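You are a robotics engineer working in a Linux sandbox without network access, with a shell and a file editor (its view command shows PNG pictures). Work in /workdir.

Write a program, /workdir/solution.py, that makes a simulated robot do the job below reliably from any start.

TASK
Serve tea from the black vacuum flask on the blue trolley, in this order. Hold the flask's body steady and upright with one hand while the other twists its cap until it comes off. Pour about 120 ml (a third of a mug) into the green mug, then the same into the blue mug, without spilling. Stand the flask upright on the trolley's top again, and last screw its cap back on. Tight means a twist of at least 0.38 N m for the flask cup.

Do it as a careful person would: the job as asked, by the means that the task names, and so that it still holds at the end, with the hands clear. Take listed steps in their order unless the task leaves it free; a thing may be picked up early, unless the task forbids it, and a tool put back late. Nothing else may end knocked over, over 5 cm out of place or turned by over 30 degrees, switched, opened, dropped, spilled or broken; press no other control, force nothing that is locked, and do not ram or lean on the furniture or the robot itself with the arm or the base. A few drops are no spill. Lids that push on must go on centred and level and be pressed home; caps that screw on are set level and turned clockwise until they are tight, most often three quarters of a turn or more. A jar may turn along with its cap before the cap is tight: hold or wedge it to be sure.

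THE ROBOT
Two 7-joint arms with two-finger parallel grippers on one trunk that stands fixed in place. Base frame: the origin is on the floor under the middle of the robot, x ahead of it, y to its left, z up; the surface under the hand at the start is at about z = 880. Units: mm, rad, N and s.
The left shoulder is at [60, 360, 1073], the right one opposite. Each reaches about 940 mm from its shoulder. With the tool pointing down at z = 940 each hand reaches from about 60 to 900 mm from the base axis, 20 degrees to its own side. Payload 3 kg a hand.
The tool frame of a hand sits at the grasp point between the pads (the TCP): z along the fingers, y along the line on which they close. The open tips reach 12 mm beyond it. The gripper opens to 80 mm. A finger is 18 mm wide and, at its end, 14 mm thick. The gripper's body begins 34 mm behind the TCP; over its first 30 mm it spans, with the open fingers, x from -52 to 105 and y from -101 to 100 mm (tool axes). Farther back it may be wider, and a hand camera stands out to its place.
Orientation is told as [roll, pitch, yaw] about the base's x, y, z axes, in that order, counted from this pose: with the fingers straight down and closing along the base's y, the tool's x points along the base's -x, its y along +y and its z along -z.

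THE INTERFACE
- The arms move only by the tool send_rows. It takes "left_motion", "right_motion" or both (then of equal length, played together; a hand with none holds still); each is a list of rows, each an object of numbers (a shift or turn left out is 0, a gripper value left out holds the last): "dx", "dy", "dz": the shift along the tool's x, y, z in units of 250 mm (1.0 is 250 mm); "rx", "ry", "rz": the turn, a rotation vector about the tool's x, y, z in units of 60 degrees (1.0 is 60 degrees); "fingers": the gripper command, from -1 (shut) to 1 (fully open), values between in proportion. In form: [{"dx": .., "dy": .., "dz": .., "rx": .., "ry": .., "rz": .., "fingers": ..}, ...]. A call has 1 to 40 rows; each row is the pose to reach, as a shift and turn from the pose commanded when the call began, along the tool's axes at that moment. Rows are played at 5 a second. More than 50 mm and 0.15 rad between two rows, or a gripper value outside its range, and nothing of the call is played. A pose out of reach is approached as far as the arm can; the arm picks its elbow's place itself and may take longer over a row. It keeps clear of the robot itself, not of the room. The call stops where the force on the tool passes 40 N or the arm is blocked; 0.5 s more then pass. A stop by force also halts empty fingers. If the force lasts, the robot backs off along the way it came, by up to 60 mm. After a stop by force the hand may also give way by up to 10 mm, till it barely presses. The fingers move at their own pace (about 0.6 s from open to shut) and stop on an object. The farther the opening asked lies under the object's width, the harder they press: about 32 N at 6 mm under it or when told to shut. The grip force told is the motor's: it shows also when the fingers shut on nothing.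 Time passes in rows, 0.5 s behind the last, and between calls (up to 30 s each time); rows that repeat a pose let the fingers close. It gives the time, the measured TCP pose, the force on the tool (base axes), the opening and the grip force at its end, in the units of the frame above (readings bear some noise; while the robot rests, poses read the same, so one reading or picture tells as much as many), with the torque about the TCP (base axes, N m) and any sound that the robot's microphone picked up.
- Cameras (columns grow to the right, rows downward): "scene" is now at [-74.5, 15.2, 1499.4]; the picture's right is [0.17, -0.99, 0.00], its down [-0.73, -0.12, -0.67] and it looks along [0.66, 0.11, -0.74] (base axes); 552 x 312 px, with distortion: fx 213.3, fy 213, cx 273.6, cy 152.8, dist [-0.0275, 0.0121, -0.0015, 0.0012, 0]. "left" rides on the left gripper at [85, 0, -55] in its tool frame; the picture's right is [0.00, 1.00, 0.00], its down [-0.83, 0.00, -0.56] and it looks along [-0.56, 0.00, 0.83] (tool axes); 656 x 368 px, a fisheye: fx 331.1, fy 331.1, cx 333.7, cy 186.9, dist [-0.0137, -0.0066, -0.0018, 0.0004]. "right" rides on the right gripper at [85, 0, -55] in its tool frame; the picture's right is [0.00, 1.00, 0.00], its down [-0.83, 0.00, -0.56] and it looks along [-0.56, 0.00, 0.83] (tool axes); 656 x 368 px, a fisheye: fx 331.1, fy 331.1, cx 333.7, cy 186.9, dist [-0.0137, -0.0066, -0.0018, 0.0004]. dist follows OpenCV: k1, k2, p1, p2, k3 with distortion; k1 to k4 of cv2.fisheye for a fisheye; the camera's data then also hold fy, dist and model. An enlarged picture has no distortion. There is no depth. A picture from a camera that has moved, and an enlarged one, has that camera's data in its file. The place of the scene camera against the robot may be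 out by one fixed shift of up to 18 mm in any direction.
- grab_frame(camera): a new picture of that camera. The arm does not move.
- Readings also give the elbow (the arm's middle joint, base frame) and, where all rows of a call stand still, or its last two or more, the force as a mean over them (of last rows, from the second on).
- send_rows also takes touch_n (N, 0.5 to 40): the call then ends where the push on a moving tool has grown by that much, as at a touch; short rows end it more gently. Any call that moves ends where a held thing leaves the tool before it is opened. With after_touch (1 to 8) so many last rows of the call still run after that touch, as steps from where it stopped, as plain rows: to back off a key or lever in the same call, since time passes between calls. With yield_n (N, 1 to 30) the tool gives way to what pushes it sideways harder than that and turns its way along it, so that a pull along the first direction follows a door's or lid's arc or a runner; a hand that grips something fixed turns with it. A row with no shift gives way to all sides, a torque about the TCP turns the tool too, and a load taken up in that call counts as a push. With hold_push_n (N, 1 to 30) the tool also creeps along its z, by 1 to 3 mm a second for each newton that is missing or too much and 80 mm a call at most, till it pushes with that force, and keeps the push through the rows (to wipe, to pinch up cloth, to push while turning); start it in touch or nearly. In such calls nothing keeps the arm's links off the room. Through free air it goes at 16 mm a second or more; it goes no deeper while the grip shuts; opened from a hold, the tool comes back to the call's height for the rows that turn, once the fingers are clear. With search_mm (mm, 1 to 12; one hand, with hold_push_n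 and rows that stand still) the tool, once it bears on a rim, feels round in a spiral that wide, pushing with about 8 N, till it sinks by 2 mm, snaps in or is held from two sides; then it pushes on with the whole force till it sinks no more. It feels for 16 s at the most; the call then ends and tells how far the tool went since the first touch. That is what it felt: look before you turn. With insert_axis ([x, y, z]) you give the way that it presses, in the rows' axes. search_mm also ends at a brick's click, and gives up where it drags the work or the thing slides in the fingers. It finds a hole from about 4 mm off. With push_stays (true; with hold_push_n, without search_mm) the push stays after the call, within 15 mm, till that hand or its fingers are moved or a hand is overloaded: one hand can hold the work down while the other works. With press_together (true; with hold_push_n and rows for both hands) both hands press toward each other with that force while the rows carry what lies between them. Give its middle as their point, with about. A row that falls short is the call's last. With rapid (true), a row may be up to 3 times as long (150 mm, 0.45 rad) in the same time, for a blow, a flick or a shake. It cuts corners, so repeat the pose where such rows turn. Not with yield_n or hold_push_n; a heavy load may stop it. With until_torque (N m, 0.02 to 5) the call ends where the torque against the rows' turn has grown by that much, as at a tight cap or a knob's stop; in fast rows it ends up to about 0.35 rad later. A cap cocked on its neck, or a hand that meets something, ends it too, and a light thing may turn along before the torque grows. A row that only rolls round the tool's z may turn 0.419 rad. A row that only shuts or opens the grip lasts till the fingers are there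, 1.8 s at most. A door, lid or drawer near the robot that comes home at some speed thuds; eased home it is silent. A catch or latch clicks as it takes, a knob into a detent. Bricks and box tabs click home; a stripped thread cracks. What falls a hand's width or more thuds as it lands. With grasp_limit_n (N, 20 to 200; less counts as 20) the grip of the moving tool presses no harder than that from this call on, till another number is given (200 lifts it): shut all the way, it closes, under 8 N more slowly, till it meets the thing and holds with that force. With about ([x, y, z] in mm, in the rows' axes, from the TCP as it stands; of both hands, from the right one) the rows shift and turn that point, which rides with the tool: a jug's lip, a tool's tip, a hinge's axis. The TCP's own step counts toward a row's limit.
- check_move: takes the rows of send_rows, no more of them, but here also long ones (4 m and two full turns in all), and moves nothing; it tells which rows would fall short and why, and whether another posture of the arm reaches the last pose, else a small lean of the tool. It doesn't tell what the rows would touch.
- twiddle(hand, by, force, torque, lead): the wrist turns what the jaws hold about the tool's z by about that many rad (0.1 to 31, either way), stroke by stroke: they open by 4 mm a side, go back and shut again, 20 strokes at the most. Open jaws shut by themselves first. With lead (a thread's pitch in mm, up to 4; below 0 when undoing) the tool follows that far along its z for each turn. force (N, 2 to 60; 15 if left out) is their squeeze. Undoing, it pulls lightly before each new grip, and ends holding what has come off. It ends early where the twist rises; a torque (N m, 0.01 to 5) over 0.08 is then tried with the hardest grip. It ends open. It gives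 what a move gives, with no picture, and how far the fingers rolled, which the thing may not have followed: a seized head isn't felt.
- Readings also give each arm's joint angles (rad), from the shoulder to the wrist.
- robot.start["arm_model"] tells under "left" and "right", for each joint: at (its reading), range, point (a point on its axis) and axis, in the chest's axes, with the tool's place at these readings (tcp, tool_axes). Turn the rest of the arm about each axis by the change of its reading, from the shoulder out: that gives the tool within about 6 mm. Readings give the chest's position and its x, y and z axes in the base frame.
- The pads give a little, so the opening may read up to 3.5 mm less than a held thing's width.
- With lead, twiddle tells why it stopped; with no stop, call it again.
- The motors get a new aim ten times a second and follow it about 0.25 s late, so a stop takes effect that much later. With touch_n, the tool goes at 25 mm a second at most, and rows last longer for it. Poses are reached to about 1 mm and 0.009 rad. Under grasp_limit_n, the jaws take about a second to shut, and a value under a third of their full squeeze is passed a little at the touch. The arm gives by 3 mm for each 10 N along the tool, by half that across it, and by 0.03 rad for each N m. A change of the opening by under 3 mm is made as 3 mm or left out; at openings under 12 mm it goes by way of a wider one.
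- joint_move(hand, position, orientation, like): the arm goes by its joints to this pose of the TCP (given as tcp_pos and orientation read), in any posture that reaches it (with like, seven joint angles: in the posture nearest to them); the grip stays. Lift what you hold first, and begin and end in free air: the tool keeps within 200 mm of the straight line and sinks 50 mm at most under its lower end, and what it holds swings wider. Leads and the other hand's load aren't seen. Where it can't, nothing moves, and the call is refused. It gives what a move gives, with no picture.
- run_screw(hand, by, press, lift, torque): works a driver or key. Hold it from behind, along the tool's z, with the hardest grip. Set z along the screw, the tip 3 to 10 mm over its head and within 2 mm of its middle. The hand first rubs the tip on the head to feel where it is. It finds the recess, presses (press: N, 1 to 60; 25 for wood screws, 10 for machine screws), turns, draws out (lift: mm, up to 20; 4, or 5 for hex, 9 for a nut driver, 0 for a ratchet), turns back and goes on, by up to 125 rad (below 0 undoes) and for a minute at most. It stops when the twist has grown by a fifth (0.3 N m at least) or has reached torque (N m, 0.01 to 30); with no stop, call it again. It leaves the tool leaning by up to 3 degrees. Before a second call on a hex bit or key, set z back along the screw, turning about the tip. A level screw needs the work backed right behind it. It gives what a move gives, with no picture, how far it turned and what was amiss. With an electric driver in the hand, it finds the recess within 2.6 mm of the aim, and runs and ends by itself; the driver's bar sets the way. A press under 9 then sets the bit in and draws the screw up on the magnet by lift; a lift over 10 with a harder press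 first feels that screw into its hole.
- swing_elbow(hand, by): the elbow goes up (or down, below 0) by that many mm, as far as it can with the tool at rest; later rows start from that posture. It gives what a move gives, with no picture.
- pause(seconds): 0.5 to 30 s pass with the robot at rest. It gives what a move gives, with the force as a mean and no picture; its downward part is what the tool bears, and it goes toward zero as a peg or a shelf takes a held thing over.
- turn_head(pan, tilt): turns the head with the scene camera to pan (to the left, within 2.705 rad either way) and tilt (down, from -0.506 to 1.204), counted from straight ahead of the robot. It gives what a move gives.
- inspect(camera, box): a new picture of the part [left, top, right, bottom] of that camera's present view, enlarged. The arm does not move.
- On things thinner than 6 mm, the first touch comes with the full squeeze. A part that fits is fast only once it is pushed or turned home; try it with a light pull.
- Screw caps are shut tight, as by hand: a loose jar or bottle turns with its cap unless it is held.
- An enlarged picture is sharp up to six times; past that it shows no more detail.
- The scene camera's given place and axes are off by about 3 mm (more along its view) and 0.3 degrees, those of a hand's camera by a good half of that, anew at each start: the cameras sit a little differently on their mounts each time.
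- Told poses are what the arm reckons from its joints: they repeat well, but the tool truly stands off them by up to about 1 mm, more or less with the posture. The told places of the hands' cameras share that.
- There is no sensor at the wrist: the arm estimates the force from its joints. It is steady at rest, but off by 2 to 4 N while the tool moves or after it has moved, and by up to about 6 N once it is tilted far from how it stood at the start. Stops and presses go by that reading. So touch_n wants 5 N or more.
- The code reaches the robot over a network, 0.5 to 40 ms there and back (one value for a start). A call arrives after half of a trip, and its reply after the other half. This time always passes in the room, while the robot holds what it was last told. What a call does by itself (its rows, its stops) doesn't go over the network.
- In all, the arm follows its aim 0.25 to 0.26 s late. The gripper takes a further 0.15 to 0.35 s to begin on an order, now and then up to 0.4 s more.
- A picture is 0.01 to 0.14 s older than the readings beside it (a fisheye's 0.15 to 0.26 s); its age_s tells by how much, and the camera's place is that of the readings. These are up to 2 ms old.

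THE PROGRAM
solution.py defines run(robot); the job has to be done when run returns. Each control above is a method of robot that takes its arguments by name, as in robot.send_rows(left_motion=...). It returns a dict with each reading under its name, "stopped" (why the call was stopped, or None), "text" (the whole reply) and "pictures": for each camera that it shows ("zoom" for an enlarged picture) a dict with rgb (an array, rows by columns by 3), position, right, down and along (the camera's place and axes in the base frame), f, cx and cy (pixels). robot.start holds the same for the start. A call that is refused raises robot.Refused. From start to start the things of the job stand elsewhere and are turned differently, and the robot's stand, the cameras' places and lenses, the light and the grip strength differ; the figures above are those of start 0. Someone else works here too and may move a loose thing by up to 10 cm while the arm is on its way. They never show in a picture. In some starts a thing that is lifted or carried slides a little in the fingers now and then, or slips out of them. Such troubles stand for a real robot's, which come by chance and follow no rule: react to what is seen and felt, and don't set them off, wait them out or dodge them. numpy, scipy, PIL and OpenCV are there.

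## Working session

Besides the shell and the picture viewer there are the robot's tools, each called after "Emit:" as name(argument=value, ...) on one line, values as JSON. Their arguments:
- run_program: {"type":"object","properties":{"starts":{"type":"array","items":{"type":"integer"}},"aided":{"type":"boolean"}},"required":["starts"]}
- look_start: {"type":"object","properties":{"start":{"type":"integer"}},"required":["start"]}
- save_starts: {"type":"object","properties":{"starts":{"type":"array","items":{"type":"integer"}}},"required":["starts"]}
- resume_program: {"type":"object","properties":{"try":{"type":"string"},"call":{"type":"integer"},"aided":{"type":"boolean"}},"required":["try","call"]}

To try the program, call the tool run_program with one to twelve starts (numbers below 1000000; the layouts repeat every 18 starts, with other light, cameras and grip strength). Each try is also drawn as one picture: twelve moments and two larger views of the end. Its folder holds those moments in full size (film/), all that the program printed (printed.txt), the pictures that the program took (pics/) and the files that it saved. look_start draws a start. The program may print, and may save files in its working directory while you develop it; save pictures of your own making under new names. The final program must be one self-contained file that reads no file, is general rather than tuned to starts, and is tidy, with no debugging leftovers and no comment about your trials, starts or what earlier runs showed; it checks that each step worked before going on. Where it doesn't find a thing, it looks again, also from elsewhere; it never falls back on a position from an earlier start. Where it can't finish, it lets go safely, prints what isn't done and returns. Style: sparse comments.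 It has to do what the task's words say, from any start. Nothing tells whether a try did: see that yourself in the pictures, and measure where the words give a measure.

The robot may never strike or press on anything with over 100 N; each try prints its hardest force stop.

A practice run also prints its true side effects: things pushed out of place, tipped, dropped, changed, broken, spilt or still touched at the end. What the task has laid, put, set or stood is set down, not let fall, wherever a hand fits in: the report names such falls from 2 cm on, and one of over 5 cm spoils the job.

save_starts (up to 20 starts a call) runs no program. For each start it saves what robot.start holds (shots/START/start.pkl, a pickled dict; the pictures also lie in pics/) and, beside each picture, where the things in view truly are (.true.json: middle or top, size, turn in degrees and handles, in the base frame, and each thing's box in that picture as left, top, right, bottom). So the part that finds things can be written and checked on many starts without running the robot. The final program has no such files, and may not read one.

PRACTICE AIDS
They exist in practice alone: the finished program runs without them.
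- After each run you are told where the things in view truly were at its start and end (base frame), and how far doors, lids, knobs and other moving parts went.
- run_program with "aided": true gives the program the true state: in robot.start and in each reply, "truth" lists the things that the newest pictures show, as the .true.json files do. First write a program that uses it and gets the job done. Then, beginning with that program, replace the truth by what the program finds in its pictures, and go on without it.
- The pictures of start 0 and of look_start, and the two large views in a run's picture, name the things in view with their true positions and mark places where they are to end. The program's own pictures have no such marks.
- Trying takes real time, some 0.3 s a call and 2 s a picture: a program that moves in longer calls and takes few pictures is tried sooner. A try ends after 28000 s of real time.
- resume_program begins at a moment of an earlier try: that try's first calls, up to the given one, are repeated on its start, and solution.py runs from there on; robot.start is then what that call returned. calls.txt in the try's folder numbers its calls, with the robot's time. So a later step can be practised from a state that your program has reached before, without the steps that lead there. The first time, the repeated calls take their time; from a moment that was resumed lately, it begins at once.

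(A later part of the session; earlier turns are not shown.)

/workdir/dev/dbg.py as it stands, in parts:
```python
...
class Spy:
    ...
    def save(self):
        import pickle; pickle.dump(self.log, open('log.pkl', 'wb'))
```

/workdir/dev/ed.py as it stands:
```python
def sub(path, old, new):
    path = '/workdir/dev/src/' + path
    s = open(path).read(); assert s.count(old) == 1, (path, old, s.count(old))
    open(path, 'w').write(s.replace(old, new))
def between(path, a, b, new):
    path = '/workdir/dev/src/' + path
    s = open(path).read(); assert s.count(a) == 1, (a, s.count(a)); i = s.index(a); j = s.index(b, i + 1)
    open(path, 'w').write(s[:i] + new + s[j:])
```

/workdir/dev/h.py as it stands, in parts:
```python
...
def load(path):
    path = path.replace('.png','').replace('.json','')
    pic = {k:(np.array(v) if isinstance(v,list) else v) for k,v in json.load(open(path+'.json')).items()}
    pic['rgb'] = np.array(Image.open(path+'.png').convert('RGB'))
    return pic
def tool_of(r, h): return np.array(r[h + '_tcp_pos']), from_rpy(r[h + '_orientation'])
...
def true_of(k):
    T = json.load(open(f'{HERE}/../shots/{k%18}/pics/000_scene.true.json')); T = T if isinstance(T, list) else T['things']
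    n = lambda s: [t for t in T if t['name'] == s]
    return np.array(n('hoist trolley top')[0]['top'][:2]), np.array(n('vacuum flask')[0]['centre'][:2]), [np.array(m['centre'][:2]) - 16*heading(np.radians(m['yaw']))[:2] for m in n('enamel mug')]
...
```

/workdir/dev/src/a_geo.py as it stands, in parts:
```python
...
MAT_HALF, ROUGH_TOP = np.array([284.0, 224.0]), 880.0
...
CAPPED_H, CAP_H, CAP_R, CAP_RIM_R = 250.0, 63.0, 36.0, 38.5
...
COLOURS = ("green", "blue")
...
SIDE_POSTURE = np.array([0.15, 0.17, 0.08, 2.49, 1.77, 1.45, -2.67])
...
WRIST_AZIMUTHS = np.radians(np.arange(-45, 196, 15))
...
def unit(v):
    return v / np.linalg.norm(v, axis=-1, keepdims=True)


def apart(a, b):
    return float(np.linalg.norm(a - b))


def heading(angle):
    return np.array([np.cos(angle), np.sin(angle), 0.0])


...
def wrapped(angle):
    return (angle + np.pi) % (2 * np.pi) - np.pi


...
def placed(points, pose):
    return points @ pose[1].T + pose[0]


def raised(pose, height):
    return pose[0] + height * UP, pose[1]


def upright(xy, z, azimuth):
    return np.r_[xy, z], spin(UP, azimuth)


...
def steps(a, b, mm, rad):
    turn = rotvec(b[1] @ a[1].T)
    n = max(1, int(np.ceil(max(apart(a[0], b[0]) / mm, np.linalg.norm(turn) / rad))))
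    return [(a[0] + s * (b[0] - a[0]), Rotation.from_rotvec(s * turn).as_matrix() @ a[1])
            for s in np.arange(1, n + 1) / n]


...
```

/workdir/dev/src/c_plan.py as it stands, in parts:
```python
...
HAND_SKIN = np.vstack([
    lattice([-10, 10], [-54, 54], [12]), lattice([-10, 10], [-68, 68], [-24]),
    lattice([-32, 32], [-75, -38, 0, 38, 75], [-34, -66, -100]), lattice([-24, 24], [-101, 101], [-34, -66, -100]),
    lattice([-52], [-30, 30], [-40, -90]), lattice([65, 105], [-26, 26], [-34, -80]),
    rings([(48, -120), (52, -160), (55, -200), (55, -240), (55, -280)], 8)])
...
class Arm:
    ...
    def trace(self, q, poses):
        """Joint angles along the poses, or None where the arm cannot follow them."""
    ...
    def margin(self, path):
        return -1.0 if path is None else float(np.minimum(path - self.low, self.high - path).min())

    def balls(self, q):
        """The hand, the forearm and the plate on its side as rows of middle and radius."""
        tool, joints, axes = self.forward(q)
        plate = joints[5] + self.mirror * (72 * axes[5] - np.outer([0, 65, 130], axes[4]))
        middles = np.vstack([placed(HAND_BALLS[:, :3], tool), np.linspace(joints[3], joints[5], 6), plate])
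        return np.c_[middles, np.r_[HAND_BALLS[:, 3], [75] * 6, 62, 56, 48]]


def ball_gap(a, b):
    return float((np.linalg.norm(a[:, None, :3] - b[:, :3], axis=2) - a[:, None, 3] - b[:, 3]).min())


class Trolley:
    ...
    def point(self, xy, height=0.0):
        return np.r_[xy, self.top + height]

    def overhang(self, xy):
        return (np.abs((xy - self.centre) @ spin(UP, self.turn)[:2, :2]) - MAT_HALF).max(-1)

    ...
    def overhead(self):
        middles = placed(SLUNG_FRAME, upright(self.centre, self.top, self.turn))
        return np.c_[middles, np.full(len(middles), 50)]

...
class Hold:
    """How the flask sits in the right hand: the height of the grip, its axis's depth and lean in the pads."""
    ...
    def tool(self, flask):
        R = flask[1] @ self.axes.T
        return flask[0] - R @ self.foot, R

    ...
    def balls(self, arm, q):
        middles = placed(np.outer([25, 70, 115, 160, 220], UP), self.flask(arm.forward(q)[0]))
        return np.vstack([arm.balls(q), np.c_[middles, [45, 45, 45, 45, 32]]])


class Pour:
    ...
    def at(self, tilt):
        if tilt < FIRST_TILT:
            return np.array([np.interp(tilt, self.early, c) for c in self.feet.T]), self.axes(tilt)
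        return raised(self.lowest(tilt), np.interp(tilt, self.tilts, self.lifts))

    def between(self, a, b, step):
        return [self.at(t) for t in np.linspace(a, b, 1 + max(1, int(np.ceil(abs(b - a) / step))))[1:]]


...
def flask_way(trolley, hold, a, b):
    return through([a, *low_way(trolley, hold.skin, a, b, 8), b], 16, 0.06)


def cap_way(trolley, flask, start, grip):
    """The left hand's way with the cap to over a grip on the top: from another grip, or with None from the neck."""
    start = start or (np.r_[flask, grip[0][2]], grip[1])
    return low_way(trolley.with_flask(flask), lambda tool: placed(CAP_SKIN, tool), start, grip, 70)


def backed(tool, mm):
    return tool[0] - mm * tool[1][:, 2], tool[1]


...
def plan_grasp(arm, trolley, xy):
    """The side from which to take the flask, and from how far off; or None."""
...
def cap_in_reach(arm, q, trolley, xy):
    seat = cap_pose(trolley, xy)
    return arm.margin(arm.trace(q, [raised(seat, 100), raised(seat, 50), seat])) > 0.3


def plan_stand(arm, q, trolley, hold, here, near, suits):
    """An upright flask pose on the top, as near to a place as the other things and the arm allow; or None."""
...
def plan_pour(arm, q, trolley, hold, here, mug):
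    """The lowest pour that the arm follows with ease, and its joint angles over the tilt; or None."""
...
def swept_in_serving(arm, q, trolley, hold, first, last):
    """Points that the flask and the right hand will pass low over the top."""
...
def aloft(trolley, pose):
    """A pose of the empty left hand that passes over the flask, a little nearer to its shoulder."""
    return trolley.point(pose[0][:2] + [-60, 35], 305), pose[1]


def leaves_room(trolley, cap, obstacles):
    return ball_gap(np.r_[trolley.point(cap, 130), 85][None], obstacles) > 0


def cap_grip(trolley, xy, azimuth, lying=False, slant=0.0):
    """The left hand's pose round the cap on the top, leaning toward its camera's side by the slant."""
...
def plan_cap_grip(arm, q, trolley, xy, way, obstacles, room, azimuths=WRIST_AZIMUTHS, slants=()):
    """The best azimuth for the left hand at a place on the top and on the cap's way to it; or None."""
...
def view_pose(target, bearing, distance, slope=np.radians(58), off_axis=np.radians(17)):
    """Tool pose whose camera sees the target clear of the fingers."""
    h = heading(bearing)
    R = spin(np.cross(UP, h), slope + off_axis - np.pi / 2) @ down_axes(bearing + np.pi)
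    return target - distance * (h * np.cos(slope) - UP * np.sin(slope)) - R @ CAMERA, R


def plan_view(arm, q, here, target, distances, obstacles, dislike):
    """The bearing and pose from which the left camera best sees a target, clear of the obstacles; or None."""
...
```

```bash
cd /workdir/dev && cat > p3.py <<'E'
from ed import *
between('c_plan.py', '''        if not suits(spot[0][:2]):''', 'def plan_pour(', '''        path = arm.trace(q, steps(hold.tool(here), tool, 60, 0.25) + [backed(tool, 90)])
        if arm.margin(path) > 0.08:
            if suits(spot[0][:2], Hold().balls(arm, path[-2])):
                return spot
            unsuited.add(index[k])
    return None


''')
between('c_plan.py', 'def plan_cap_grip(', 'def view_pose(', '''def plan_cap_grip(arm, q, trolley, xy, way, obstacles, room, azimuths=WRIST_AZIMUTHS, slants=()):
    """The best azimuth for the left hand at a place on the top and on the cap's way to it; or None."""
    highest, best, obstacles = -np.inf, None, np.vstack([obstacles, trolley.overhead()])
    for azimuth in azimuths:
        grip = cap_grip(trolley, xy, azimuth)
        leaning = [cap_grip(trolley, xy, azimuth, True, slant) for slant in slants]
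        gap = trolley.gap(np.vstack([placed(HAND_SKIN, pose) for pose in (grip, *leaning)]), but="cap")
        if gap > room:
            path = arm.trace(q, [aloft(trolley, grip), raised(grip, 115), *leaning, grip, *way(grip)[:5:-2]])
            if arm.margin(path) > 0.1 + room / 100:
                gap = min(gap, ball_gap(np.vstack([arm.balls(j) for j in path]), obstacles))
                score = min(gap, 50) / 25 + 3 * min(arm.margin(path), 0.5) - 0.2 * abs(wrapped(azimuth - 1))
                if gap > room and score > highest:
                    highest, best = score, azimuth
    return best


def plan_cap_place(arm, q, trolley, near, way, obstacles, most_risk=np.inf, shunned=None, slants=()):
    """A place and an azimuth for the cap near a point: clear of the edges, the mugs and the shunned ones; or None."""
    places = trolley.places(near, 20, 50)
    descents = near + 130 * unit(places - near + 1e-9)
    mugs = KDTree([trolley.things[colour] for colour in COLOURS])
    risks = (2 * np.maximum(0, 120 + np.maximum(trolley.overhang(places), trolley.overhang(descents)))
             + 4 * np.maximum(0, 120 - mugs.query(np.linspace(descents, places, 10))[0].min(0)))
    costs = risks + np.linalg.norm(places - near, axis=1) / 2
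    if shunned is not None:
        costs += 8 * np.maximum(0, 70 - KDTree(shunned[:, :2]).query(places)[0])
    order = np.argsort(costs)
    for xy in places[order[risks[order] < most_risk]]:
        if leaves_room(trolley, xy, obstacles) and trolley.gap(trolley.point(xy)[None], but="cap") > CAP_RIM_R + 10:
            azimuth = plan_cap_grip(arm, q, trolley, xy, way, obstacles, 12, slants=slants)
            if azimuth is not None:
                return xy, azimuth
    return None


''')
E
python3 p3.py
cat > t55.py <<'E'
from h import *
# draws the cap's place and route in each layout
rng = np.random.default_rng(int(sys.argv[1]) if len(sys.argv) > 1 else 0)
def survey(tr): return view_pose(tr.point(tr.centre - [45, 0], 40), -np.pi/2, 540, 1.08, 0.47)
W=Image.new('RGB',(6*320,3*380),'white'); d=ImageDraw.Draw(W)
for k in range(18):
    s = pickle.load(open(f'../shots/{k}/start.pkl', 'rb')); c, f, ms = true_of(k); t0=time.time()
    Ra, La = Arm(s, 'right'), Arm(s, 'left')
    tr = Trolley(c, 0.); tr.top = 883.
    things = [f] + ms
    if len(sys.argv) > 1:
        while True:
            i = rng.integers(3); new = things[i] + rng.uniform(50, 100)*heading(rng.uniform(0, 7))[:2]
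            if tr.overhang(new) < -45 and all(apart(new, t) > 125 for j, t in enumerate(things) if j != i): things[i] = new; break
    f, ms = things[0], things[1:]; tr.things = dict(zip(COLOURS, ms))
    def P(xy): return (320*(k%6)+160-(xy[1]-c[1])*.6, 380*(k//6)+190-(xy[0]-c[0])*.6)
    def C(xy,r,col,fill=None): x,y=P(xy); d.ellipse([x-.6*r,y-.6*r,x+.6*r,y+.6*r],outline=col,fill=fill)
    d.rectangle([*P(c+MAT_HALF),*P(c-MAT_HALF)],outline='blue')
    g = plan_grasp(Ra, tr, f)
    if g is None: print(k, 'NO GRASP'); continue
    here = upright(f, 883, g[0]); hold = Hold(); tool = hold.tool(here)
    q = Ra.trace(SIDE_POSTURE, [tool])[-1]
    ql = La.trace(np.array(s['left_joint angles']), steps(tool_of(s, 'left'), survey(tr), 70, 0.3))[-1]
    def suits(xy, balls):
        cap = tr.things.get('cap')
        return cap_in_reach(La, ql, tr, xy) and (cap is None or leaves_room(tr, cap, balls) and plan_cap_grip(La, ql, tr, cap, lambda g: cap_way(tr, xy, None, g), balls, 3) is not None)
    out = f'{k} '
    def stand(near):
        global here, q
        new = plan_stand(Ra, q, tr, hold, here, near, suits); q = Ra.trace(q, steps(hold.tool(here), hold.tool(new), 60, .25))[-1]; here = new
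    if not suits(f, hold.balls(Ra, q)): stand(f)
    home = here[0][:2]
    for limit in (110, np.inf):
        start = here[0][:2]
        sw = swept_in_serving(Ra, q, tr, hold, here, here)
        cp = plan_cap_place(La, ql, tr, start, lambda g: cap_way(tr, start, None, g), hold.balls(Ra, q), limit, sw)
        if cp or limit > 200: break
        home = c + 55 - MAT_HALF; stand(home); out += 'ROOM '
    for p in sw[::7]: d.point(P(p),fill='gray')
    C(f,37,'gray'); C(start,37,'black','black')
    for m,col in zip(ms,('green','blue')): C(m,43,col,col)
    if cp is None: out += 'NO CAP PLACE '
    else:
        tr.things['cap'] = cp[0]; C(cp[0],37,'red'); [C(p[0],1+(p[0][2]-920)/25,'red') for p in cap_way(tr,start,None,cap_grip(tr,*cp))]
        out += f'd {apart(cp[0], start):.0f} sw {KDTree(sw[:, :2]).query(cp[0])[0]:.0f} edge {-tr.overhang(cp[0]):.0f} az {np.degrees(cp[1]):.0f} '
    for n in COLOURS:
        r = plan_pour(Ra, q, tr, hold, here, tr.things[n])
        if r is None: out += '| NO POUR'; continue
        Pp, path = r
        obs = np.vstack([hold.balls(Ra, j) for j in path[6:]])
        def dislike(b, eye):
            aside = abs(wrapped(b - Pp.bearing - np.pi)); return 0.6*abs(aside - 0.7) + 2*(aside > 1.8)
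        v = plan_view(La, ql, survey(tr), tr.point(tr.things[n], 60), (360, 420, 480), np.vstack([obs, tr.overhead()]), dislike)
        out += f'| {np.degrees([Pp.bearing, Pp.hand_side])} lift {Pp.lifts[4:8].mean():.0f} up {max(f[0][2] for f in flask_way(tr, hold, here, Pp.at(0)))-883:.0f} {Pp.feet[:,2].max()-883:.0f} view {v and round(np.degrees(wrapped(v[0] - Pp.bearing - np.pi)))}'
        here = Pp.at(0); q = path[0]
    spot = plan_stand(Ra, q, tr, hold, here, home, suits)
    out += f' | end {spot and (spot[0][:2] - start).round()} up {spot and round(max(f[0][2] for f in flask_way(tr, hold, here, raised(spot,17)))-883)} {time.time()-t0:.0f}s'
    if spot: C(spot[0],37,'orange')
    print(out); d.text((320*(k%6)+5,380*(k//6)+2),out[:40],fill='black')
W.save('/tmp/lay.png')
E
python3 t55.py
```

```text
0 ROOM d 179 sw 38 edge 155 az 60 | [80. 45.] lift 9 up 18 42 view -50| [ 90. -30.] lift 9 up 89 41 view 40 | end [0. 0.] up 89 18s
1 d 224 sw 74 edge 201 az 75 | [110.  45.] lift 9 up 18 42 view None| [50. 45.] lift 9 up 17 42 view -20 | end [0. 0.] up 17 2s
2 d 140 sw 102 edge 103 az 120 | [150. -30.] lift 9 up 98 41 view -40| [150. -30.] lift 9 up 17 41 view -50 | end [-40.   0.] up 97 2s
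3 d 291 sw 74 edge 116 az 0 | [100.  45.] lift 9 up 18 42 view -30| [20. 45.] lift 9 up 17 42 view 80 | end [ 0. 20.] up 17 1s
4 d 297 sw 70 edge 196 az 150 | [90. 45.] lift 9 up 19 42 view 40| [20. 45.] lift 9 up 17 42 view 60 | end [ 0. 40.] up 17 1s
5 d 368 sw 104 edge 127 az 120 | [70. 45.] lift 9 up 19 42 view 50| [10. 45.] lift 9 up 17 42 view 90 | end [40.  0.] up 17 1s
6 ROOM d 161 sw 124 edge 55 az 150 | [50. 60.] lift 9 up 19 42 view 40| [10. 75.] lift 9 up 17 61 view 90 | end [0. 0.] up 17 2s
7 ROOM d 301 sw 202 edge 55 az 135 | [70. 45.] lift 9 up 19 42 view 40| [ 80. -30.] lift 9 up 17 41 view 40 | end [0. 0.] up 17 9s
8 d 247 sw 93 edge 145 az 105 | [70. 45.] lift 9 up 19 42 view 40| [80. 30.] lift 10 up 17 44 view 50 | end [0. 0.] up 17 1s
9 d 181 sw 78 edge 80 az 60 | [30. 45.] lift 9 up 19 42 view 40| [10. 45.] lift 9 up 17 42 view 100 | end [0. 0.] up 17 1s
10 d 141 sw 71 edge 102 az 105 | [ 90. -30.] lift 9 up 19 41 view -40| [30. 45.] lift 9 up 17 42 view 50 | end [0. 0.] up 17 1s
11 d 456 sw 104 edge 150 az -30 | [70. 45.] lift 9 up 20 42 view 40| [100. -30.] lift 9 up 17 41 view -40 | end [40. 40.] up 17 1s
12 d 269 sw 74 edge 176 az -15 | [80. 45.] lift 9 up 18 42 view 40| [ 90. -45.] lift 9 up 17 42 view 70 | end [0. 0.] up 17 2s
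13 d 165 sw 75 edge 80 az 120 | [130.  30.] lift 9 up 18 41 view -20| [30. 60.] lift 9 up 17 42 view 90 | end [0. 0.] up 17 4s
14 d 156 sw 96 edge 68 az 180 | [90. 30.] lift 9 up 19 41 view None| [30. 45.] lift 9 up 17 42 view 50 | end [0. 0.] up 17 1s
15 ROOM d 281 sw 195 edge 55 az 135 | [70. 45.] lift 9 up 19 42 view 40| [30. 45.] lift 9 up 17 42 view 50 | end [0. 0.] up 17 3s
16 d 224 sw 69 edge 126 az 15 | [130.  30.] lift 9 up 18 41 view -30| [40. 45.] lift 9 up 17 42 view 40 | end [0. 0.] up 17 2s
17 d 244 sw 76 edge 152 az -15 | [90. 45.] lift 9 up 18 42 view 40| [ 90. -45.] lift 9 up 17 42 view 50 | end [0. 0.] up 17 2s
```

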